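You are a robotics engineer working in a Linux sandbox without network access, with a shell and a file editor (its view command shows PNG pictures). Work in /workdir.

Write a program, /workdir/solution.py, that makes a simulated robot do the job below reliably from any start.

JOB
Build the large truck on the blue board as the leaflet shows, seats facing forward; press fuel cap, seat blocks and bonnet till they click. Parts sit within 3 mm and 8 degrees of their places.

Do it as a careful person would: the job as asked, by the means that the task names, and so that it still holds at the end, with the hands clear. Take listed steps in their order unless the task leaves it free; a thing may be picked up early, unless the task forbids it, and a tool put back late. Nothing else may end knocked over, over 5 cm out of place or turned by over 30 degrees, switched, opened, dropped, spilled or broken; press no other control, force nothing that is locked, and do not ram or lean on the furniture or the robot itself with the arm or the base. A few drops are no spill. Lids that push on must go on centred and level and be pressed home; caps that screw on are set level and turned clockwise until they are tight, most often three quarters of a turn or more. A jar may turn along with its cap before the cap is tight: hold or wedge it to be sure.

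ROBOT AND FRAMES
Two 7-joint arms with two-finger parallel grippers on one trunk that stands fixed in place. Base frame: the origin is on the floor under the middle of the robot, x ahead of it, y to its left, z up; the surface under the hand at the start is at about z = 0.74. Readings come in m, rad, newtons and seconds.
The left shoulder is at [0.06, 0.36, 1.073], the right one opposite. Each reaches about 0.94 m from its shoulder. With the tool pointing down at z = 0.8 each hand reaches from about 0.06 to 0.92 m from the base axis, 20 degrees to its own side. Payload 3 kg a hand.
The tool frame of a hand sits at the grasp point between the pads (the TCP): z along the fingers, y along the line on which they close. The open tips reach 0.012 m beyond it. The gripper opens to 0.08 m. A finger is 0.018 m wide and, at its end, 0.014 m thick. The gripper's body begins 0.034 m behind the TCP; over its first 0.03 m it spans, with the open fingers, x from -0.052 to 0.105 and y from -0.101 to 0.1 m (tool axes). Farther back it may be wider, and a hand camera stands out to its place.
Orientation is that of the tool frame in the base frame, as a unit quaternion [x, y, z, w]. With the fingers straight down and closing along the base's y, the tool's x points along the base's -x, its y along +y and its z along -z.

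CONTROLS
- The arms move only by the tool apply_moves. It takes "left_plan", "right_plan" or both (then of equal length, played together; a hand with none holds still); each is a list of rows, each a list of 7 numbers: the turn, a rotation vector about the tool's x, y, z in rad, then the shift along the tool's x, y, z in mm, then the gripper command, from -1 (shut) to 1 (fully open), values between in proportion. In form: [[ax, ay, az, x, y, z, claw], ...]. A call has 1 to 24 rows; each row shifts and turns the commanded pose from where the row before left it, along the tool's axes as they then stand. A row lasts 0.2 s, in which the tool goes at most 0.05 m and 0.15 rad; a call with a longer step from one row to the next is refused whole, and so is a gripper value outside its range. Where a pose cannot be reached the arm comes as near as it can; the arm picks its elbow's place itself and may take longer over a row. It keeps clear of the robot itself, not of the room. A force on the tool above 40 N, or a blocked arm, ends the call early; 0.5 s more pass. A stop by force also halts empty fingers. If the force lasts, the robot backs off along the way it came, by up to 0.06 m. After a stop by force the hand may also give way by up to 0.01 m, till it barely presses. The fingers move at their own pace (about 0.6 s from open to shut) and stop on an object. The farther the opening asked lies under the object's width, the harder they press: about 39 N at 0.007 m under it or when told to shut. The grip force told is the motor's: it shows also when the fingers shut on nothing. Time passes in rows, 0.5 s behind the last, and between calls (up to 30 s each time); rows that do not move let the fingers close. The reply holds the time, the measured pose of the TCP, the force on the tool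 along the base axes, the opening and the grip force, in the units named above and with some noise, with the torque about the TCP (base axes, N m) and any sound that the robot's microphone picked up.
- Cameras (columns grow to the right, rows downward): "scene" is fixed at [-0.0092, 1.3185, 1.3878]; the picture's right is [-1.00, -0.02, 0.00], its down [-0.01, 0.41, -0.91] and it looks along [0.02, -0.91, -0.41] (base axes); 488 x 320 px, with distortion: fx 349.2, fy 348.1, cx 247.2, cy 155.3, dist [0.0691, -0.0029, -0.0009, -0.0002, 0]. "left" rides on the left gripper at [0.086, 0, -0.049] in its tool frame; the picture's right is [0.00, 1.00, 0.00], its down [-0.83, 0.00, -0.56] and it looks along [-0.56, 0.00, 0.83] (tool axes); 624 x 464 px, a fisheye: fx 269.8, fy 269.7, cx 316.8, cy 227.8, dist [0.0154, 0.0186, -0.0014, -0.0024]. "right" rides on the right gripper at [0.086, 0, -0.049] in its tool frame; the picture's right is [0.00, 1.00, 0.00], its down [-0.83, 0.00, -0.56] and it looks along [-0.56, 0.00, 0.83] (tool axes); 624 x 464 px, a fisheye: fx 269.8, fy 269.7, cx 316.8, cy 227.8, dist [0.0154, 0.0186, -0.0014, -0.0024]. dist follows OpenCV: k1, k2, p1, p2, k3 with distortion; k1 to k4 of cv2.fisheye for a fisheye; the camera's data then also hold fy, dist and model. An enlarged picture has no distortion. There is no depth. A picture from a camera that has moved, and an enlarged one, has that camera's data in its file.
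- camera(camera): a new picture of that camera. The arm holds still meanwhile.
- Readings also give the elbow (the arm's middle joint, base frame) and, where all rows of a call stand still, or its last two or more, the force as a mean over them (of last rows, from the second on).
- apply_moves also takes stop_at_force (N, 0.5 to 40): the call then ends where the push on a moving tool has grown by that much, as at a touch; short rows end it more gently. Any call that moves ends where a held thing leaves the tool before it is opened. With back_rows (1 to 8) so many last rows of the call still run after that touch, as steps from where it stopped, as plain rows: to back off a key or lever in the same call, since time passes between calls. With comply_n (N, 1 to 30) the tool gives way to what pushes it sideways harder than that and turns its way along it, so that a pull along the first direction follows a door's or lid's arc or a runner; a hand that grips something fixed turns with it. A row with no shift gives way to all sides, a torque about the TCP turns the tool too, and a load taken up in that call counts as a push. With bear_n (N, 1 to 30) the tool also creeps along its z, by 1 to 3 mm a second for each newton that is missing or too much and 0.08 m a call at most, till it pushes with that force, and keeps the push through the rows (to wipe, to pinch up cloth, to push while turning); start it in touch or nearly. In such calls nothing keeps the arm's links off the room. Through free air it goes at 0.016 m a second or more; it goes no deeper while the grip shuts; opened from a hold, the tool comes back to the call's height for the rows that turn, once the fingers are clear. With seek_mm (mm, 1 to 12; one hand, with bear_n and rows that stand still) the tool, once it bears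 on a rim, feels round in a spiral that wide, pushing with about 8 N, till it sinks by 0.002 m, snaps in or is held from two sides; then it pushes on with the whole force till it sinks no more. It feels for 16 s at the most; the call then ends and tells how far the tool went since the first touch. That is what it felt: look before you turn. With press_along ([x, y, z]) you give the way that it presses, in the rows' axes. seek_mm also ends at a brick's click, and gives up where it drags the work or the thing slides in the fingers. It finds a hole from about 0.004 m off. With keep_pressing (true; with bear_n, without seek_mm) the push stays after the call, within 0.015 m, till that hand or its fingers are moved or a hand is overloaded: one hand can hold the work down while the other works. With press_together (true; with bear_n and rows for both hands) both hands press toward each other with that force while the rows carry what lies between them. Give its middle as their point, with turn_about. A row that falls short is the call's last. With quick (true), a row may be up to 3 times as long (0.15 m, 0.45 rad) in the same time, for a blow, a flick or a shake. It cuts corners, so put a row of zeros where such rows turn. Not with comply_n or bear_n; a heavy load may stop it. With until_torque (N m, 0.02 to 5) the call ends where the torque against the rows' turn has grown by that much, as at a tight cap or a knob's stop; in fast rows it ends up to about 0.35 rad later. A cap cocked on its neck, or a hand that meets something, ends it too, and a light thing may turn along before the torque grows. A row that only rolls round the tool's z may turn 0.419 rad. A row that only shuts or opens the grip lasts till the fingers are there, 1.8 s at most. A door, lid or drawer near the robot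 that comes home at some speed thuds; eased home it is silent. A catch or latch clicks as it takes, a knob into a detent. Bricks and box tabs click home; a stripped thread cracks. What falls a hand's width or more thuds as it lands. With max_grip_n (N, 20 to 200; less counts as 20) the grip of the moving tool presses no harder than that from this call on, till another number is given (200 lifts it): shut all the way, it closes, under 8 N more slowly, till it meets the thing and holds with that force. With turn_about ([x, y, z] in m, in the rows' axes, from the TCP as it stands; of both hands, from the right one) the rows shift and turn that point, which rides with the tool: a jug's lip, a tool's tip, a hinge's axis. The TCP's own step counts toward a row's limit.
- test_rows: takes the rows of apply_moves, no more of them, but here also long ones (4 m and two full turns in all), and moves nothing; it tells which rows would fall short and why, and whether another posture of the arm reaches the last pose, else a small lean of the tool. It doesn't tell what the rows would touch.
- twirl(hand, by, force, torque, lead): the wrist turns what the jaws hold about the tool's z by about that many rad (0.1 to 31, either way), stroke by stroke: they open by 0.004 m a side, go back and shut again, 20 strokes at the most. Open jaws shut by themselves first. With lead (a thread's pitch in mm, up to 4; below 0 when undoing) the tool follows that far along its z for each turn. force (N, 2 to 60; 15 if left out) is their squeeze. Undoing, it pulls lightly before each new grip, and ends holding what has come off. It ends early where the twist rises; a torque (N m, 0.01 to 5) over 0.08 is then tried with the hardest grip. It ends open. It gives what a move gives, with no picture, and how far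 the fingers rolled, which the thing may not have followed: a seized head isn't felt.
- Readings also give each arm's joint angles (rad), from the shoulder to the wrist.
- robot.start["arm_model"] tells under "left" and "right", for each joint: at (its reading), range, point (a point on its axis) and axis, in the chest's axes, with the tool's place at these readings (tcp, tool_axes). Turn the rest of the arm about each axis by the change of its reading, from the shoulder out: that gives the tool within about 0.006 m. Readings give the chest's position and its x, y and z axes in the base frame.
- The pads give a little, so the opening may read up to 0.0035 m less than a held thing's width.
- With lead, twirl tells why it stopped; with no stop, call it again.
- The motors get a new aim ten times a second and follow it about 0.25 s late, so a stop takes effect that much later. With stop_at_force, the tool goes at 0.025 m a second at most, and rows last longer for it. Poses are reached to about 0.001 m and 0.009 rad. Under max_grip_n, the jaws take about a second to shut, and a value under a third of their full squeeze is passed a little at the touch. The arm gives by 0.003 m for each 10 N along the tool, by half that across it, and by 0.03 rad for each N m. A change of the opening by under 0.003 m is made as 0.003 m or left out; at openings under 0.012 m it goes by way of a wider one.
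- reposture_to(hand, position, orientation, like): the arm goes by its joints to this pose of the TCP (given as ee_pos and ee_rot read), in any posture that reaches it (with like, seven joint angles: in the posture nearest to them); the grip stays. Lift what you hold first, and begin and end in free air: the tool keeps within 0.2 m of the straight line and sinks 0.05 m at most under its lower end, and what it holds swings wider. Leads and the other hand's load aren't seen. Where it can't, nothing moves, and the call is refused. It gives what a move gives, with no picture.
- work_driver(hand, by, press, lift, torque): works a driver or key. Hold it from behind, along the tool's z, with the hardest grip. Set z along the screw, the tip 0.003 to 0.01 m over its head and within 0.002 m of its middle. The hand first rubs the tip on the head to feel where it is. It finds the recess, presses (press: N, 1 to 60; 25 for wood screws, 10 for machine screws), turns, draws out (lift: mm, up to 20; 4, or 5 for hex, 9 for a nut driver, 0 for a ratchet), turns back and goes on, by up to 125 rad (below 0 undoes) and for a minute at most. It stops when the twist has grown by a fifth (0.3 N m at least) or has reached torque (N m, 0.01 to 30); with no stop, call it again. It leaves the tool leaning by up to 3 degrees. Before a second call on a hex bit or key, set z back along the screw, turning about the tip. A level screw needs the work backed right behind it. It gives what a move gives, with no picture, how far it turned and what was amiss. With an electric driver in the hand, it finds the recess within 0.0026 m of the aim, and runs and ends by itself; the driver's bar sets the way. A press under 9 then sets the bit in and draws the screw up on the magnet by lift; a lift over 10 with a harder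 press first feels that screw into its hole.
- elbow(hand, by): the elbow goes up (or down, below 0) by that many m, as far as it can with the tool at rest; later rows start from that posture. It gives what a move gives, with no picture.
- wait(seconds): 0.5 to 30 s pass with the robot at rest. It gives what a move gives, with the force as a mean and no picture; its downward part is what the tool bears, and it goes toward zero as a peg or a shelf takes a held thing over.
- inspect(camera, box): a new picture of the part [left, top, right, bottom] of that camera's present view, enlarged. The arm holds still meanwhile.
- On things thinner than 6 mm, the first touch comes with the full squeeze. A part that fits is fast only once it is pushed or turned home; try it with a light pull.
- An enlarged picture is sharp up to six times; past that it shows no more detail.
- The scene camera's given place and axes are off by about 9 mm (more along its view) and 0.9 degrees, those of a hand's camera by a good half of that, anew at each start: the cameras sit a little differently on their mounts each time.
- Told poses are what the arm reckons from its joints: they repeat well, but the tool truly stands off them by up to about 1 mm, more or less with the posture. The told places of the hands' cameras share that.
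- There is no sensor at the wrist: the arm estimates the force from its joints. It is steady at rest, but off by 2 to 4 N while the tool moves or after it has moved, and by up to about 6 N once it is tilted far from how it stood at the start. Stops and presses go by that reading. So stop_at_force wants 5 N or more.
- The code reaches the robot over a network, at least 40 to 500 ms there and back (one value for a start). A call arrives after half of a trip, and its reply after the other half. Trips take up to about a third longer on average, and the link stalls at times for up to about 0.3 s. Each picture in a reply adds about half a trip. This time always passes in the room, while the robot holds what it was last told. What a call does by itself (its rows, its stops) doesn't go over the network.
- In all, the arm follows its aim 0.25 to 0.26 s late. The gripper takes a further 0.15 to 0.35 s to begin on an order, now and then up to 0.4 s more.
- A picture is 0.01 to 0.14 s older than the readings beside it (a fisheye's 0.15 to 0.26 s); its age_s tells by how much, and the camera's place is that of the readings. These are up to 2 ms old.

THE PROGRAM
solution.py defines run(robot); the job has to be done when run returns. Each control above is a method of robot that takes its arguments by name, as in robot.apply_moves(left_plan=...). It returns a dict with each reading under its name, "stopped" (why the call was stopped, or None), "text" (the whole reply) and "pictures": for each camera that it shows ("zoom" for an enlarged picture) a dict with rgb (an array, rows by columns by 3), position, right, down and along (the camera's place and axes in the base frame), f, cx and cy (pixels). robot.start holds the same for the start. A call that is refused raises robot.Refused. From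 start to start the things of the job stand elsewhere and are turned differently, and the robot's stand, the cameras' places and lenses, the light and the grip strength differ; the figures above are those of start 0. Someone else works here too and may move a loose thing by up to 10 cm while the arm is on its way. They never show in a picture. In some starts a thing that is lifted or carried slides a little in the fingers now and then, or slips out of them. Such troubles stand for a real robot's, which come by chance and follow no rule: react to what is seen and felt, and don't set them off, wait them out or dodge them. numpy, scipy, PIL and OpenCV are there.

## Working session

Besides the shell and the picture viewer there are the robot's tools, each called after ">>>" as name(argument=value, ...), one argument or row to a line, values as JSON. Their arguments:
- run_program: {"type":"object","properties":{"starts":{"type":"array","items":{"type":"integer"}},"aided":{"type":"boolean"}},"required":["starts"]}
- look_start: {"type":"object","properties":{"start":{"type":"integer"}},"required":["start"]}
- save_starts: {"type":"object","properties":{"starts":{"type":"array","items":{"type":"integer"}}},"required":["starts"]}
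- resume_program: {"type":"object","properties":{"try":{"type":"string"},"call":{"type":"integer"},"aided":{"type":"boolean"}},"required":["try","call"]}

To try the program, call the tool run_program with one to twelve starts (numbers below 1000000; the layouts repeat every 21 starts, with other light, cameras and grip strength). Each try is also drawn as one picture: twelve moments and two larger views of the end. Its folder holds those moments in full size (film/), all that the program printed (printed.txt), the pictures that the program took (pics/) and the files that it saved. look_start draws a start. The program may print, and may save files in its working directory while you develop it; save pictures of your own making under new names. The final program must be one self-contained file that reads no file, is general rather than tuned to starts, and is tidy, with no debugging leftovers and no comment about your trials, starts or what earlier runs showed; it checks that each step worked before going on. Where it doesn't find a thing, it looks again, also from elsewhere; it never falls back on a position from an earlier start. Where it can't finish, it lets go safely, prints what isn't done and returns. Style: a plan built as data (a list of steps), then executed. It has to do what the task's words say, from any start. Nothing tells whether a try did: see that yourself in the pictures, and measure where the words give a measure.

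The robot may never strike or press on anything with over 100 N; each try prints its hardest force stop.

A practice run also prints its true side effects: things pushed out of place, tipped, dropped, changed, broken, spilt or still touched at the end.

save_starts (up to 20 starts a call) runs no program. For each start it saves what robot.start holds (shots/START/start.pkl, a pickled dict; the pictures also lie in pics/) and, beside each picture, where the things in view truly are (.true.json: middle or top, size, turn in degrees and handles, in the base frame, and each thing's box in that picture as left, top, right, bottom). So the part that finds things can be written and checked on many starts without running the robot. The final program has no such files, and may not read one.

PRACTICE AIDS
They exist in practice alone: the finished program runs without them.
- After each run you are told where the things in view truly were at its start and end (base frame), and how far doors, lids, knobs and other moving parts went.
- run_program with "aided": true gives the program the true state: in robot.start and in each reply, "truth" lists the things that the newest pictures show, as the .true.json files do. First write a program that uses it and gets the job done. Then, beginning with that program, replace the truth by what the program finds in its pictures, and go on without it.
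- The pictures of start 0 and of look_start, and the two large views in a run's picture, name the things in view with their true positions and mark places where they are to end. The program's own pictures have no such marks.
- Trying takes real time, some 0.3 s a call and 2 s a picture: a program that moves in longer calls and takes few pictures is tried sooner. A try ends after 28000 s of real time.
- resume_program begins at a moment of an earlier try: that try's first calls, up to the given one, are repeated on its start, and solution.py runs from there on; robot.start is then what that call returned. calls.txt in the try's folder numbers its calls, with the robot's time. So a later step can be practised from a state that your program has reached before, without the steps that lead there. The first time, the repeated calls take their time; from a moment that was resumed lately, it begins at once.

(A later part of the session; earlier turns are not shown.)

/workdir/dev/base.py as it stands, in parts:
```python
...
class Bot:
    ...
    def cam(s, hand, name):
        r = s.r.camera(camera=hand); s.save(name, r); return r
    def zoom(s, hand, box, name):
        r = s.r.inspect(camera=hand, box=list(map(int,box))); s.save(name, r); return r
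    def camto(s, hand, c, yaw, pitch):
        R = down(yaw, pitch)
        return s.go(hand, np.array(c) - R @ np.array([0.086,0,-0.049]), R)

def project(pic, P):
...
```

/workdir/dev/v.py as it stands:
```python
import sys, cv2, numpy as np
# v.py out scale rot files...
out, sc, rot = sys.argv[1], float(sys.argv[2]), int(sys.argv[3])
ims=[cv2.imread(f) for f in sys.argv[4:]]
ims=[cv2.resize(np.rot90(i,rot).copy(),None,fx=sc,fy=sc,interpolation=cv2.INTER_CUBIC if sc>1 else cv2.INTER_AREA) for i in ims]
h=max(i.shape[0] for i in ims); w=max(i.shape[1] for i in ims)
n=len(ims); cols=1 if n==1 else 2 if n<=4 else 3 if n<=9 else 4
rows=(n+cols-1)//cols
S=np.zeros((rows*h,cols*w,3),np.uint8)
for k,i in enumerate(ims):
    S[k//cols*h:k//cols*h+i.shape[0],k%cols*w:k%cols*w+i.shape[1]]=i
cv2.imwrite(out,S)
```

```bash
cd /workdir; python3 dev/v.py /tmp/a.png 1.2 2 runs/004_start0/pics/00[3-6]_zoom.png
```

```text
(no output)
```

View /tmp/a.png

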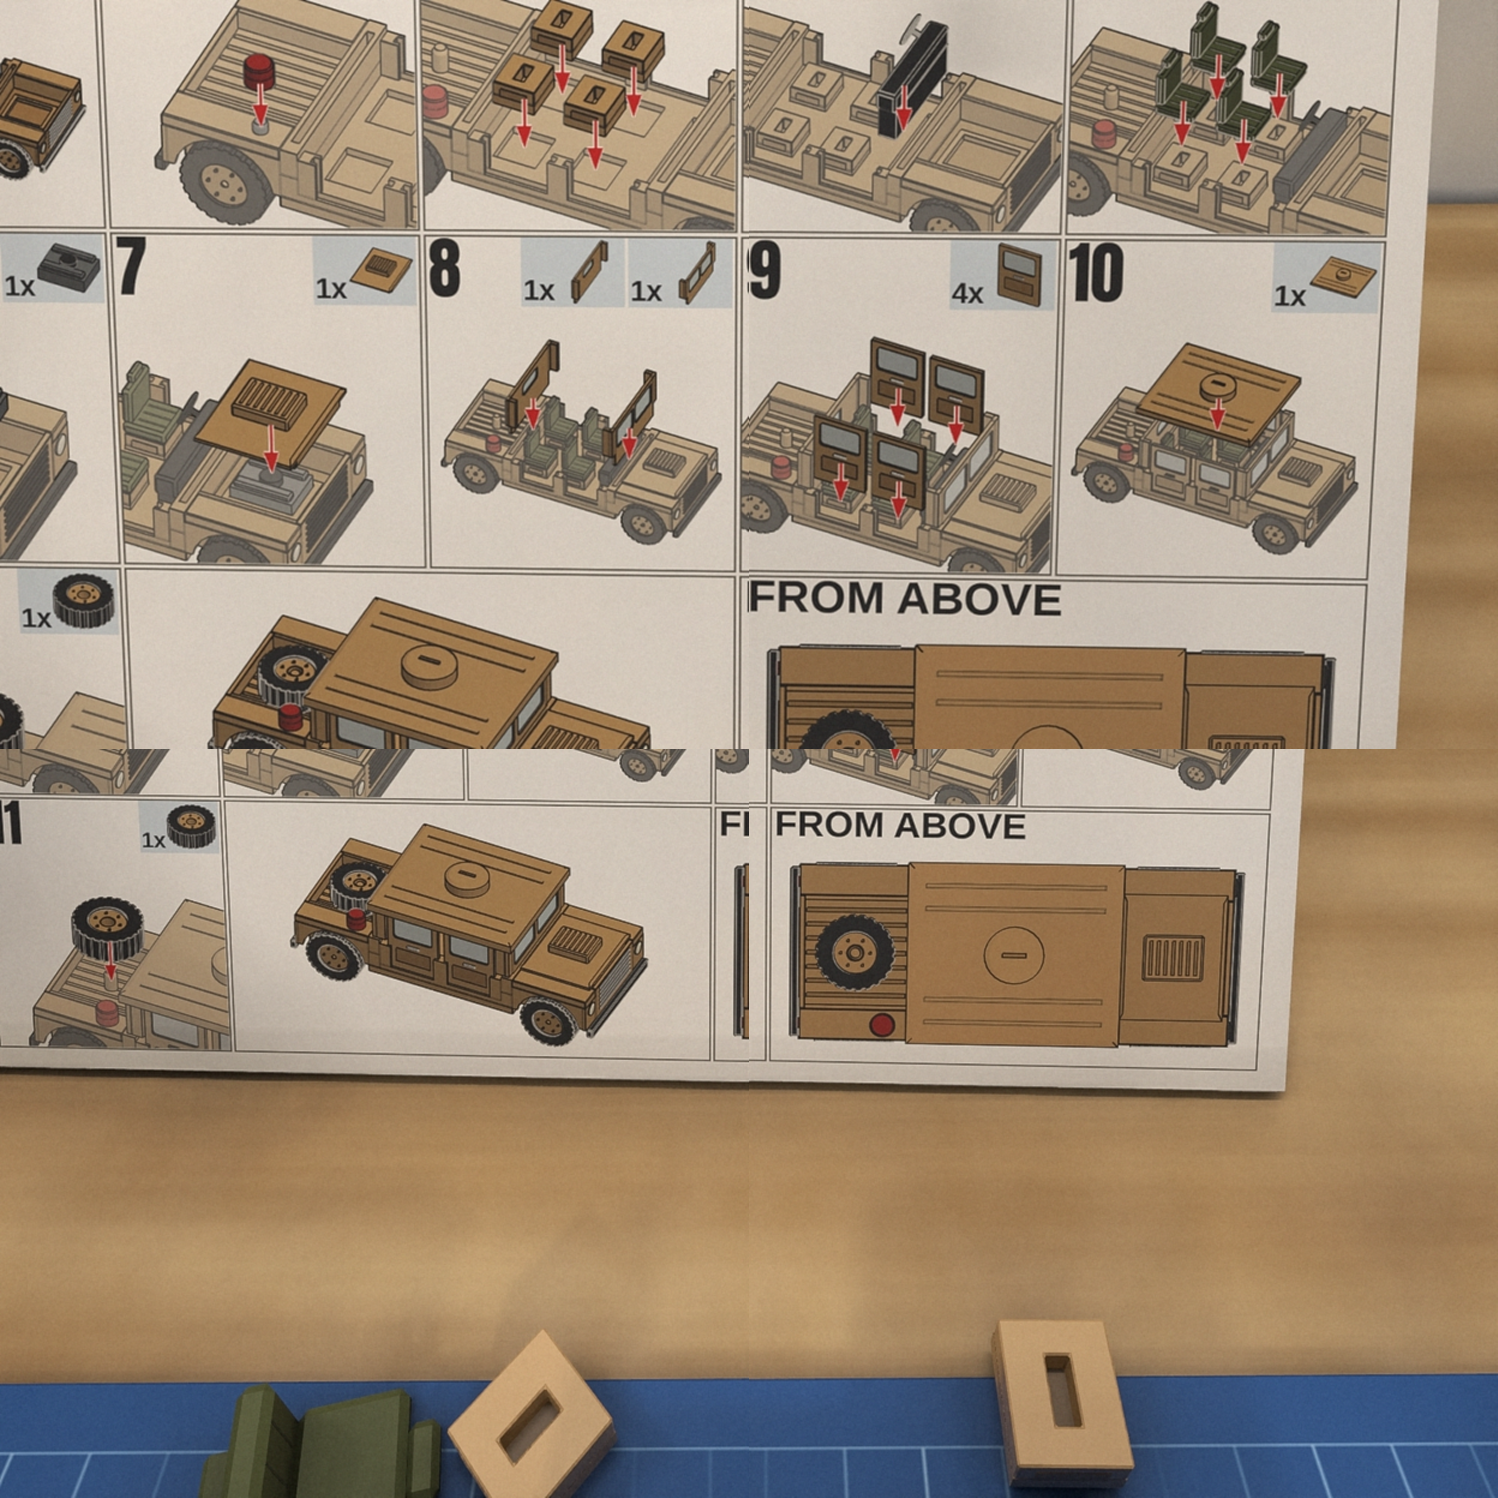

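```bash
cd /workdir; python3 - <<'EOF'
import json,glob,collections
D=collections.defaultdict(list)
for s in range(10):
    seen=set()
    for f in glob.glob(f'shots/{s}/pics/*.true.json'):
        j=json.load(open(f))
        for t in j['things']:
            k=(t['name'],tuple(t['centre']))
            if k in seen: continue
            seen.add(k)
            extra={a:b for a,b in t.items() if a not in('name','centre','yaw','tilt','foot_top_z','size','box')}
            D[t['name']].append((s,t['centre'],t['yaw'],t['tilt'],t['size'],extra))
for n,l in D.items():
    print(n,{tuple(x[4]) for x in l}, len(l))
    if 'door' in n: print({(tuple(x[1]),x[2],x[3]) for x in l}); continue
    print('  ',' | '.join('%d: %.3f %.3f %.3f y%d t%d%s'%(x[0],*x[1],x[2],x[3],x[5] or '') for x in l))
EOF
```

```text
black dashboard {(0.028, 0.088, 0.053)} 10
   0: 0.261 0.241 0.772 y14 t0 | 1: 0.435 0.290 0.772 y149 t0 | 2: 0.305 0.347 0.772 y-90 t0 | 3: 0.433 0.506 0.770 y-136 t8 | 4: 0.566 0.184 0.772 y168 t0 | 5: 0.260 0.149 0.767 y-174 t0 | 6: 0.455 0.247 0.772 y-90 t0 | 7: 0.588 0.142 0.772 y-172 t0 | 8: 0.505 0.297 0.772 y-90 t0 | 9: 0.332 0.264 0.772 y100 t0
green truck seat {(0.03, 0.032, 0.054)} 39
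   0: 0.380 0.478 0.760 y30 t90 | 0: 0.348 0.263 0.766 y-98 t66 | 0: 0.273 -0.137 0.766 y-77 t63 | 0: 0.573 0.120 0.760 y94 t90 | 1: 0.239 0.246 0.755 y161 t90 | 1: 0.618 0.166 0.755 y-174 t90 | 1: 0.234 0.193 0.755 y167 t90 | 1: 0.411 -0.135 0.765 y-12 t71 | 2: 0.240 0.240 0.766 y177 t68 | 2: 0.232 -0.096 0.760 y177 t90 | 2: 0.191 -0.029 0.755 y-132 t90 | 3: 0.346 0.246 0.768 y105 t35 | 3: 0.510 0.247 0.760 y13 t90 | 3: 0.522 0.174 0.760 y105 t90 | 3: 0.268 0.048 0.773 y-143 t0 | 4: 0.263 0.285 0.760 y-165 t90 | 4: 0.437 0.288 0.760 y-68 t90 | 4: 0.610 0.041 0.758 y0 t94 | 4: 0.263 0.017 0.760 y-174 t90 | 5: 0.330 0.110 0.771 y-7 t29 | 5: 0.593 -0.048 0.760 y19 t90 | 5: 0.280 0.044 0.765 y-155 t73 | 5: 0.277 -0.100 0.760 y159 t90 | 6: 0.473 0.455 0.759 y90 t86 | 6: 0.402 0.205 0.765 y-67 t72 | 6: 0.340 0.258 0.764 y-116 t42 | 6: 0.658 -0.015 0.768 y-25 t51 | 7: 0.364 -0.139 0.760 y-71 t90 | 7: 0.383 0.262 0.768 y-106 t35 | 7: 0.273 -0.184 0.765 y69 t69 | 7: 0.417 -0.279 0.767 y15 t59 | 8: 0.622 0.243 0.760 y-22 t90 | 8: 0.422 0.245 0.760 y165 t90 | 8: 0.720 0.112 0.760 y66 t90 | 8: 0.694 -0.172 0.760 y-118 t90 | 9: 0.467 0.267 0.765 y9 t71 | 9: 0.609 0.203 0.764 y-75 t76 | 9: 0.482 -0.178 0.760 y-147 t90 | 9: 0.308 0.041 0.759 y180 t91
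grey engine block {(0.044, 0.034, 0.019)} 10
   0: 0.571 -0.311 0.754 y76 t0 | 1: 0.588 -0.098 0.754 y-20 t0 | 2: 0.483 -0.300 0.754 y-134 t0 | 3: 0.426 -0.184 0.754 y11 t0 | 4: 0.587 -0.263 0.754 y-127 t0 | 5: 0.545 -0.284 0.754 y152 t0 | 6: 0.632 -0.418 0.754 y-141 t11 | 7: 0.608 -0.360 0.752 y96 t10 | 8: 0.743 -0.379 0.752 y-6 t9 | 9: 0.532 -0.208 0.754 y-24 t0
truck windscreen {(0.013, 0.12, 0.058)} 10
   0: 0.355 0.446 0.774 y-90 t3 | 1: 0.355 0.446 0.774 y-90 t3 | 2: 0.305 0.496 0.774 y-90 t3 | 3: 0.305 0.446 0.774 y-90 t3 | 4: 0.355 0.446 0.774 y-90 t3 | 5: 0.355 0.296 0.774 y-90 t3 | 6: 0.455 0.394 0.774 y-90 t0 | 7: 0.355 0.297 0.773 y-90 t7 | 8: 0.505 0.446 0.774 y-90 t3 | 9: 0.405 0.396 0.774 y-90 t3
cab back panel {(0.013, 0.12, 0.058)} 10
   0: 0.355 0.359 0.774 y-90 t3 | 1: 0.355 0.359 0.774 y-90 t3 | 2: 0.305 0.409 0.774 y-90 t3 | 3: 0.305 0.359 0.774 y-90 t3 | 4: 0.355 0.359 0.774 y-90 t3 | 5: 0.355 0.209 0.774 y-90 t3 | 6: 0.455 0.310 0.774 y-90 t0 | 7: 0.355 0.209 0.774 y-90 t3 | 8: 0.505 0.359 0.774 y-90 t3 | 9: 0.405 0.309 0.774 y-90 t3
cab door panel {(0.05, 0.004, 0.072)} 40
{((0.55, 0.42, 0.781), -90.0, 0), ((0.435, 0.36, 0.781), -90.0, 0), ((0.7, 0.31, 0.781), -90.0, 0), ((0.585, 0.37, 0.781), -90.0, 0), ((0.535, 0.37, 0.781), -90.0, 0), ((0.55, 0.27, 0.781), -90.0, 0), ((0.65, 0.37, 0.781), -90.0, 0), ((0.485, 0.42, 0.781), -90.0, 0), ((0.7, 0.42, 0.781), -90.0, 0), ((0.435, 0.47, 0.781), -90.0, 0), ((0.435, 0.31, 0.781), -90.0, 0), ((0.6, 0.26, 0.781), -90.0, 0), ((0.65, 0.26, 0.781), -90.0, 0), ((0.435, 0.42, 0.781), -90.0, 0), ((0.585, 0.26, 0.781), -90.0, 0), ((0.5, 0.36, 0.781), -90.0, 0), ((0.6, 0.37, 0.781), -90.0, 0), ((0.635, 0.31, 0.781), -90.0, 0), ((0.485, 0.31, 0.781), -90.0, 0), ((0.55, 0.31, 0.781), -90.0, 0), ((0.5, 0.47, 0.781),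 -90.0, 0), ((0.635, 0.42, 0.781), -90.0, 0), ((0.5, 0.42, 0.781), -90.0, 0), ((0.485, 0.16, 0.781), -90.0, 0), ((0.485, 0.27, 0.781), -90.0, 0), ((0.55, 0.16, 0.781), -90.0, 0), ((0.5, 0.31, 0.781), -90.0, 0), ((0.535, 0.26, 0.781), -90.0, 0)}
cab roof {(0.144, 0.128, 0.022)} 10
   0: 0.323 -0.284 0.756 y-78 t0 | 1: 0.333 -0.298 0.756 y-22 t0 | 2: 0.296 -0.263 0.756 y91 t0 | 3: 0.302 -0.273 0.756 y-90 t0 | 4: 0.349 -0.301 0.756 y71 t0 | 5: 0.360 -0.514 0.756 y-79 t0 | 6: 0.452 -0.323 0.756 y-90 t0 | 7: 0.346 -0.468 0.756 y-73 t0 | 8: 0.469 -0.345 0.755 y175 t2 | 9: 0.402 -0.323 0.756 y-90 t0
large spare tyre {(0.052, 0.052, 0.02)} 10
   0: 0.547 -0.196 0.755 y-86 t0 | 1: 0.485 -0.332 0.755 y-173 t0 | 2: 0.413 -0.252 0.755 y-178 t0 | 3: 0.432 -0.368 0.755 y-2 t11 | 4: 0.488 -0.197 0.755 y-8 t0 | 5: 0.490 -0.466 0.755 y127 t0 | 6: 0.575 -0.343 0.755 y-90 t0 | 7: 0.557 -0.451 0.755 y110 t0 | 8: 0.625 -0.293 0.755 y-90 t0 | 9: 0.516 -0.363 0.755 y178 t0
red fuel cap {(0.017, 0.017, 0.014)} 10
   0: 0.270 0.101 0.752 y36 t0 | 1: 0.267 0.028 0.752 y-163 t0 | 2: 0.513 0.128 0.752 y26 t0 | 3: 0.231 0.161 0.752 y79 t0 | 4: 0.274 -0.068 0.752 y151 t0 | 5: 0.570 -0.123 0.752 y45 t0 | 6: 0.670 -0.331 0.752 y14 t0 | 7: 0.251 -0.323 0.747 y-137 t0 | 8: 0.436 0.149 0.752 y134 t0 | 9: 0.400 0.057 0.752 y38 t0
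slotted seat block {(0.028, 0.03, 0.018)} 11
   0: 0.483 -0.302 0.754 y-72 t0 | 1: 0.583 0.082 0.754 y88 t0 | 2: 0.509 -0.045 0.754 y-19 t0 | 2: 0.384 -0.090 0.754 y-130 t0 | 3: 0.449 -0.288 0.754 y162 t0 | 4: 0.358 -0.051 0.754 y-39 t0 | 5: 0.354 -0.388 0.754 y-179 t0 | 6: 0.692 -0.185 0.754 y-67 t0 | 7: 0.381 -0.347 0.754 y-179 t0 | 8: 0.638 -0.123 0.754 y100 t0 | 9: 0.578 -0.312 0.754 y-119 t0
```

```bash
cd /workdir; sed -i "s/        print('go', hand.*/        pass/" dev/base.py; cat dev/base.py > solution.py; cat >> solution.py <<'EOF'

def run(robot):
    b = Bot(robot)
    b.camto('left', [0.45, 0.55, 1.15], 0, 0.4)
    b.camto('right', [0.40, -0.25, 1.15], 0, 0.45)
    b.cam('right', 'r0')
    b.zoom('right', [167,20,467,320], 'rz0')
    b.camto('right', [0.40, 0.0, 1.15], 0, 0.45)
    b.cam('right', 'r1')
    b.zoom('right', [167,20,467,320], 'rz1')
    b.camto('right', [0.40, -0.35, 1.15], 0, 0.45)
    b.camto('left', [0.40, 0.28, 1.15], 0, 0.45)
    b.cam('left', 'l0')
    b.zoom('left', [167,20,467,320], 'lz0')
EOF
```

```text
(no output)
```

>>> run_program(
  starts=[1,2,3,5,6,7,8],
)

```text
start 1: the program ran to its end; ended at 13 s after 11 calls; force stops 0; side effects: none; picture: runs/005_start1/film.png
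truly, at the start (base frame, m): black dashboard middle [0.435, 0.29, 0.772], turned 149.0 degrees; green truck seat middle [0.239, 0.246, 0.755], turned 161.0 degrees; green truck seat middle [0.618, 0.166, 0.755], turned -174.0 degrees; green truck seat middle [0.234, 0.193, 0.755], turned 167.0 degrees; green truck seat middle [0.411, -0.135, 0.765], turned -12.0 degrees; grey engine block middle [0.588, -0.098, 0.754], turned -20.0 degrees; truck windscreen middle [0.355, 0.446, 0.774], turned -90.0 degrees; cab back panel middle [0.355, 0.359, 0.774], turned -90.0 degrees; cab door panel middle [0.55, 0.42, 0.781], turned -90.0 degrees; cab door panel middle [0.55, 0.31, 0.781], turned -90.0 degrees; cab door panel middle [0.485, 0.42, 0.781], turned -90.0 degrees; cab door panel middle [0.485, 0.31, 0.781], turned -90.0 degrees; cab roof middle [0.333, -0.298, 0.756], turned -22.0 degrees; large spare tyre middle [0.485, -0.332, 0.755], turned -173.0 degrees; red fuel cap middle [0.267, 0.028, 0.752], turned -163.0 degrees; slotted seat block middle [0.583, 0.082, 0.754], turned 88.0 degrees
truly, at the end (base frame, m): black dashboard middle [0.435, 0.29, 0.772], turned 149.0 degrees; green truck seat middle [0.239, 0.246, 0.755], turned 161.0 degrees; green truck seat middle [0.618, 0.166, 0.755], turned -174.0 degrees; green truck seat middle [0.234, 0.193, 0.755], turned 167.0 degrees; green truck seat middle [0.411, -0.135, 0.765], turned -12.0 degrees; grey engine block middle [0.588, -0.098, 0.754], turned -20.0 degrees; truck windscreen middle [0.355, 0.446, 0.774], turned -90.0 degrees; cab back panel middle [0.355, 0.359, 0.774], turned -90.0 degrees; cab door panel middle [0.55, 0.42, 0.781], turned -90.0 degrees; cab door panel middle [0.55, 0.31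, 0.781], turned -90.0 degrees; cab door panel middle [0.485, 0.42, 0.781], turned -90.0 degrees; cab door panel middle [0.485, 0.31, 0.781], turned -90.0 degrees; cab roof middle [0.333, -0.298, 0.756], turned -22.0 degrees; large spare tyre middle [0.485, -0.332, 0.755], turned -173.0 degrees; red fuel cap middle [0.267, 0.028, 0.752], turned -163.0 degrees; slotted seat block middle [0.583, 0.082, 0.754], turned 88.0 degrees

start 2: the program ran to its end; ended at 11 s after 11 calls; force stops 0; side effects: none; picture: runs/005_start2/film.png
truly, at the start (base frame, m): black dashboard middle [0.305, 0.347, 0.772], turned -90.0 degrees; green truck seat middle [0.24, 0.24, 0.766], turned 177.0 degrees; green truck seat middle [0.232, -0.096, 0.76], turned 177.0 degrees; green truck seat middle [0.191, -0.029, 0.755], turned -132.0 degrees; grey engine block middle [0.483, -0.3, 0.754], turned -134.0 degrees; truck windscreen middle [0.305, 0.496, 0.774], turned -90.0 degrees; cab back panel middle [0.305, 0.409, 0.774], turned -90.0 degrees; cab door panel middle [0.5, 0.47, 0.781], turned -90.0 degrees; cab door panel middle [0.5, 0.36, 0.781], turned -90.0 degrees; cab door panel middle [0.435, 0.47, 0.781], turned -90.0 degrees; cab door panel middle [0.435, 0.36, 0.781], turned -90.0 degrees; cab roof middle [0.296, -0.263, 0.756], turned 91.0 degrees; large spare tyre middle [0.413, -0.252, 0.755], turned -178.0 degrees; red fuel cap middle [0.513, 0.128, 0.752], turned 26.0 degrees; slotted seat block middle [0.509, -0.045, 0.754], turned -19.0 degrees; slotted seat block middle [0.384, -0.09, 0.754], turned -130.0 degrees
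truly, at the end (base frame, m): black dashboard middle [0.305, 0.347, 0.772], turned -90.0 degrees; green truck seat middle [0.24, 0.24, 0.766], turned 177.0 degrees; green truck seat middle [0.214, 0.436, 0.766], turned 152.0 degrees; green truck seat middle [0.232, -0.096, 0.76], turned 177.0 degrees; green truck seat middle [0.191, -0.029, 0.755], turned -132.0 degrees; grey engine block middle [0.483, -0.3, 0.754], turned -134.0 degrees; truck windscreen middle [0.305, 0.496, 0.774], turned -90.0 degrees; cab back panel middle [0.305, 0.409, 0.774], turned -90.0 degrees; cab door panel middle [0.5, 0.47, 0.781], turned -90.0 degrees; cab door panel middle [0.5, 0.36, 0.781], turned -90.0 degrees; cab door panel middle [0.435, 0.47, 0.781], turned -90.0 degrees; cab door panel middle [0.435, 0.36, 0.781], turned -90.0 degrees; cab roof middle [0.296, -0.263, 0.756], turned 91.0 degrees; large spare tyre middle [0.413, -0.252, 0.755], turned -178.0 degrees; red fuel cap middle [0.513, 0.128, 0.752], turned 26.0 degrees; slotted seat block middle [0.509, -0.045, 0.754], turned -19.0 degrees

start 3: the program ran to its end; ended at 12 s after 11 calls; force stops 0; side effects: none; picture: runs/005_start3/film.png
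truly, at the start (base frame, m): black dashboard middle [0.433, 0.506, 0.77], turned -136.0 degrees; green truck seat middle [0.346, 0.246, 0.768], turned 105.0 degrees; green truck seat middle [0.51, 0.247, 0.76], turned 13.0 degrees; green truck seat middle [0.522, 0.174, 0.76], turned 105.0 degrees; green truck seat middle [0.268, 0.048, 0.773], turned -143.0 degrees; grey engine block middle [0.426, -0.184, 0.754], turned 11.0 degrees; truck windscreen middle [0.305, 0.446, 0.774], turned -90.0 degrees; cab back panel middle [0.305, 0.359, 0.774], turned -90.0 degrees; cab door panel middle [0.5, 0.42, 0.781], turned -90.0 degrees; cab door panel middle [0.5, 0.31, 0.781], turned -90.0 degrees; cab door panel middle [0.435, 0.42, 0.781], turned -90.0 degrees; cab door panel middle [0.435, 0.31, 0.781], turned -90.0 degrees; cab roof middle [0.302, -0.273, 0.756], turned -90.0 degrees; large spare tyre middle [0.432, -0.368, 0.755], turned -2.0 degrees; red fuel cap middle [0.231, 0.161, 0.752], turned 79.0 degrees; slotted seat block middle [0.449, -0.288, 0.754], turned 162.0 degrees
truly, at the end (base frame, m): black dashboard middle [0.433, 0.506, 0.77], turned -136.0 degrees; green truck seat middle [0.346, 0.246, 0.768], turned 105.0 degrees; green truck seat middle [0.51, 0.247, 0.76], turned 13.0 degrees; green truck seat middle [0.522, 0.174, 0.76], turned 105.0 degrees; green truck seat middle [0.268, 0.048, 0.773], turned -143.0 degrees; grey engine block middle [0.426, -0.184, 0.754], turned 11.0 degrees; truck windscreen middle [0.305, 0.446, 0.774], turned -90.0 degrees; cab back panel middle [0.305, 0.359, 0.774], turned -90.0 degrees; cab door panel middle [0.5, 0.42, 0.781], turned -90.0 degrees; cab door panel middle [0.5, 0.31, 0.781], turned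 -90.0 degrees; cab door panel middle [0.435, 0.42, 0.781], turned -90.0 degrees; cab door panel middle [0.435, 0.31, 0.781], turned -90.0 degrees; cab roof middle [0.302, -0.273, 0.756], turned -90.0 degrees; large spare tyre middle [0.432, -0.368, 0.755], turned -2.0 degrees; red fuel cap middle [0.231, 0.161, 0.752], turned 79.0 degrees; slotted seat block middle [0.449, -0.288, 0.754], turned 162.0 degrees

start 5: the program ran to its end; ended at 16 s after 11 calls; force stops 0; side effects: none; picture: runs/005_start5/film.png
truly, at the start (base frame, m): black dashboard middle [0.26, 0.149, 0.767], turned -174.0 degrees; green truck seat middle [0.33, 0.11, 0.771], turned -7.0 degrees; green truck seat middle [0.593, -0.048, 0.76], turned 19.0 degrees; green truck seat middle [0.28, 0.044, 0.765], turned -155.0 degrees; green truck seat middle [0.277, -0.1, 0.76], turned 159.0 degrees; grey engine block middle [0.545, -0.284, 0.754], turned 152.0 degrees; truck windscreen middle [0.355, 0.296, 0.774], turned -90.0 degrees; cab back panel middle [0.355, 0.209, 0.774], turned -90.0 degrees; cab door panel middle [0.55, 0.27, 0.781], turned -90.0 degrees; cab door panel middle [0.55, 0.16, 0.781], turned -90.0 degrees; cab door panel middle [0.485, 0.27, 0.781], turned -90.0 degrees; cab door panel middle [0.485, 0.16, 0.781], turned -90.0 degrees; cab roof middle [0.36, -0.514, 0.756], turned -79.0 degrees; large spare tyre middle [0.49, -0.466, 0.755], turned 127.0 degrees; red fuel cap middle [0.57, -0.123, 0.752], turned 45.0 degrees; slotted seat block middle [0.354, -0.388, 0.754], turned -179.0 degrees
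truly, at the end (base frame, m): black dashboard middle [0.26, 0.149, 0.767], turned -174.0 degrees; green truck seat middle [0.33, 0.11, 0.771], turned -7.0 degrees; green truck seat middle [0.593, -0.048, 0.76], turned 19.0 degrees; green truck seat middle [0.28, 0.044, 0.765], turned -155.0 degrees; green truck seat middle [0.277, -0.1, 0.76], turned 159.0 degrees; grey engine block middle [0.545, -0.284, 0.754], turned 152.0 degrees; truck windscreen middle [0.355, 0.296, 0.774], turned -90.0 degrees; cab back panel middle [0.355, 0.209, 0.774], turned -90.0 degrees; cab door panel middle [0.55, 0.27, 0.781], turned -90.0 degrees; cab door panel middle [0.55, 0.16, 0.781], turned -90.0 degrees; cab door panel middle [0.485, 0.27, 0.781], turned -90.0 degrees; cab door panel middle [0.485, 0.16, 0.781], turned -90.0 degrees; cab roof middle [0.36, -0.514, 0.756], turned -79.0 degrees; large spare tyre middle [0.49, -0.466, 0.755], turned 127.0 degrees; red fuel cap middle [0.57, -0.123, 0.752], turned 45.0 degrees; slotted seat block middle [0.354, -0.388, 0.754], turned -179.0 degrees

start 6: the program ran to its end; ended at 14 s after 11 calls; force stops 0; side effects: none; picture: runs/005_start6/film.png
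truly, at the start (base frame, m): black dashboard middle [0.455, 0.247, 0.772], turned -90.0 degrees; green truck seat middle [0.473, 0.455, 0.759], turned 90.0 degrees; green truck seat middle [0.402, 0.205, 0.765], turned -67.0 degrees; green truck seat middle [0.34, 0.258, 0.764], turned -116.0 degrees; green truck seat middle [0.658, -0.015, 0.768], turned -25.0 degrees; grey engine block middle [0.632, -0.418, 0.754], turned -141.0 degrees; truck windscreen middle [0.455, 0.394, 0.774], turned -90.0 degrees; cab back panel middle [0.455, 0.31, 0.774], turned -90.0 degrees; cab door panel middle [0.65, 0.37, 0.781], turned -90.0 degrees; cab door panel middle [0.65, 0.26, 0.781], turned -90.0 degrees; cab door panel middle [0.585, 0.37, 0.781], turned -90.0 degrees; cab door panel middle [0.585, 0.26, 0.781], turned -90.0 degrees; cab roof middle [0.452, -0.323, 0.756], turned -90.0 degrees; large spare tyre middle [0.575, -0.343, 0.755], turned -90.0 degrees; red fuel cap middle [0.67, -0.331, 0.752], turned 14.0 degrees; slotted seat block middle [0.692, -0.185, 0.754], turned -67.0 degrees
truly, at the end (base frame, m): black dashboard middle [0.455, 0.247, 0.772], turned -90.0 degrees; green truck seat middle [0.473, 0.455, 0.759], turned 90.0 degrees; green truck seat middle [0.402, 0.205, 0.765], turned -67.0 degrees; green truck seat middle [0.34, 0.258, 0.764], turned -116.0 degrees; green truck seat middle [0.658, -0.015, 0.768], turned -25.0 degrees; grey engine block middle [0.632, -0.418, 0.754], turned -141.0 degrees; truck windscreen middle [0.455, 0.394, 0.774], turned -90.0 degrees; cab back panel middle [0.455, 0.31, 0.774], turned -90.0 degrees; cab door panel middle [0.65, 0.37, 0.781], turned -90.0 degrees; cab door panel middle [0.65, 0.26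, 0.781], turned -90.0 degrees; cab door panel middle [0.585, 0.37, 0.781], turned -90.0 degrees; cab door panel middle [0.585, 0.26, 0.781], turned -90.0 degrees; cab roof middle [0.452, -0.323, 0.756], turned -90.0 degrees; large spare tyre middle [0.575, -0.343, 0.755], turned -90.0 degrees; red fuel cap middle [0.67, -0.331, 0.752], turned 14.0 degrees; slotted seat block middle [0.692, -0.185, 0.754], turned -67.0 degrees

start 7: the program ran to its end; ended at 17 s after 11 calls; force stops 0; side effects: none; picture: runs/005_start7/film.png
truly, at the start (base frame, m): black dashboard middle [0.588, 0.142, 0.772], turned -172.0 degrees; green truck seat middle [0.364, -0.139, 0.76], turned -71.0 degrees; green truck seat middle [0.383, 0.262, 0.768], turned -106.0 degrees; green truck seat middle [0.273, -0.184, 0.765], turned 69.0 degrees; green truck seat middle [0.417, -0.279, 0.767], turned 15.0 degrees; grey engine block middle [0.608, -0.36, 0.752], turned 96.0 degrees; truck windscreen middle [0.355, 0.297, 0.773], turned -90.0 degrees; cab back panel middle [0.355, 0.209, 0.774], turned -90.0 degrees; cab door panel middle [0.55, 0.27, 0.781], turned -90.0 degrees; cab door panel middle [0.55, 0.16, 0.781], turned -90.0 degrees; cab door panel middle [0.485, 0.27, 0.781], turned -90.0 degrees; cab door panel middle [0.485, 0.16, 0.781], turned -90.0 degrees; cab roof middle [0.346, -0.468, 0.756], turned -73.0 degrees; large spare tyre middle [0.557, -0.451, 0.755], turned 110.0 degrees; red fuel cap middle [0.251, -0.323, 0.747], turned -137.0 degrees; slotted seat block middle [0.381, -0.347, 0.754], turned -179.0 degrees
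truly, at the end (base frame, m): black dashboard middle [0.588, 0.142, 0.772], turned -172.0 degrees; green truck seat middle [0.364, -0.139, 0.76], turned -71.0 degrees; green truck seat middle [0.383, 0.262, 0.768], turned -106.0 degrees; green truck seat middle [0.273, -0.184, 0.765], turned 69.0 degrees; green truck seat middle [0.417, -0.279, 0.767], turned 15.0 degrees; grey engine block middle [0.608, -0.36, 0.752], turned 96.0 degrees; truck windscreen middle [0.355, 0.297, 0.773], turned -90.0 degrees; cab back panel middle [0.355, 0.209, 0.774], turned -90.0 degrees; cab door panel middle [0.55, 0.27, 0.781], turned -90.0 degrees; cab door panel middle [0.55, 0.16, 0.781], turned -90.0 degrees; cab door panel middle [0.485, 0.27, 0.781], turned -90.0 degrees; cab door panel middle [0.485, 0.16, 0.781], turned -90.0 degrees; cab roof middle [0.346, -0.468, 0.756], turned -73.0 degrees; large spare tyre middle [0.557, -0.451, 0.755], turned 110.0 degrees; red fuel cap middle [0.251, -0.323, 0.747], turned -137.0 degrees; slotted seat block middle [0.381, -0.347, 0.754], turned -179.0 degrees

start 8: the program ran to its end; ended at 15 s after 11 calls; force stops 0; side effects: none; picture: runs/005_start8/film.png
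truly, at the start (base frame, m): black dashboard middle [0.505, 0.297, 0.772], turned -90.0 degrees; green truck seat middle [0.622, 0.243, 0.76], turned -22.0 degrees; green truck seat middle [0.422, 0.245, 0.76], turned 165.0 degrees; green truck seat middle [0.72, 0.112, 0.76], turned 66.0 degrees; green truck seat middle [0.694, -0.172, 0.76], turned -118.0 degrees; grey engine block middle [0.743, -0.379, 0.752], turned -6.0 degrees; truck windscreen middle [0.505, 0.446, 0.774], turned -90.0 degrees; cab back panel middle [0.505, 0.359, 0.774], turned -90.0 degrees; cab door panel middle [0.7, 0.42, 0.781], turned -90.0 degrees; cab door panel middle [0.7, 0.31, 0.781], turned -90.0 degrees; cab door panel middle [0.635, 0.42, 0.781], turned -90.0 degrees; cab door panel middle [0.635, 0.31, 0.781], turned -90.0 degrees; cab roof middle [0.469, -0.345, 0.755], turned 175.0 degrees; large spare tyre middle [0.625, -0.293, 0.755], turned -90.0 degrees; red fuel cap middle [0.436, 0.149, 0.752], turned 134.0 degrees; slotted seat block middle [0.638, -0.123, 0.754], turned 100.0 degrees
truly, at the end (base frame, m): black dashboard middle [0.505, 0.297, 0.772], turned -90.0 degrees; green truck seat middle [0.622, 0.243, 0.76], turned -22.0 degrees; green truck seat middle [0.422, 0.245, 0.76], turned 165.0 degrees; green truck seat middle [0.72, 0.112, 0.76], turned 66.0 degrees; green truck seat middle [0.694, -0.172, 0.76], turned -118.0 degrees; grey engine block middle [0.743, -0.379, 0.752], turned -6.0 degrees; truck windscreen middle [0.505, 0.446, 0.774], turned -90.0 degrees; cab back panel middle [0.505, 0.359, 0.774], turned -90.0 degrees; cab door panel middle [0.7, 0.42, 0.781], turned -90.0 degrees; cab door panel middle [0.7, 0.31, 0.781], turned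 -90.0 degrees; cab door panel middle [0.635, 0.42, 0.781], turned -90.0 degrees; cab door panel middle [0.635, 0.31, 0.781], turned -90.0 degrees; cab roof middle [0.469, -0.345, 0.755], turned 175.0 degrees; large spare tyre middle [0.625, -0.293, 0.755], turned -90.0 degrees; red fuel cap middle [0.436, 0.149, 0.752], turned 134.0 degrees; slotted seat block middle [0.638, -0.123, 0.754], turned 100.0 degrees
```

```bash
cd /workdir; cat > dev/ortho.py <<'EOF'
import sys; sys.path.insert(0,'/workdir/dev')
from base import *
def ortho(pics, z=0.755, x=(0.15,0.80), y=(-0.65,0.6), res=0.0008):
    xs=np.arange(x[1],x[0],-res); ys=np.arange(y[1],y[0],-res)
    X,Y=np.meshgrid(xs,ys,indexing='ij'); P=np.stack([X.ravel(),Y.ravel(),np.full(X.size,z)],-1)
    out=np.zeros((*X.shape,3),np.uint8); best=np.full(X.shape,1e9)
    for p in pics:
        uv=project(p,P).astype(np.float32).reshape(*X.shape,2)
        im=cv2.remap(p['rgb'],uv[...,0],uv[...,1],cv2.INTER_LINEAR)
        h,w=p['rgb'].shape[:2]
        d=np.hypot(X-p['position'][0],Y-p['position'][1])+(1 if p.get('model') else 0)
        ok=(uv[...,0]>0)&(uv[...,0]<w-1)&(uv[...,1]>0)&(uv[...,1]<h-1)&(d<best)
        out[ok]=im[ok]; best[ok]=d[ok]
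    return out
def L(f):
    d=pickle.load(open(f,'rb')); return list(d['pictures'].values())[0]
if __name__=='__main__':
    ims=[]
    for r in sys.argv[2:]:
        ims.append(ortho([L(f'{r}/{n}.pkl') for n in ['r0','r1','l0','rz0','rz1','lz0']]))
    cv2.imwrite(sys.argv[1],np.vstack(ims)[...,::-1])
EOF
python3 dev/ortho.py /tmp/a.png runs/005_start[12]; python3 dev/ortho.py /tmp/b.png runs/005_start[35];  python3 dev/ortho.py /tmp/c.png runs/005_start[67]
```

```text
(no output)
```

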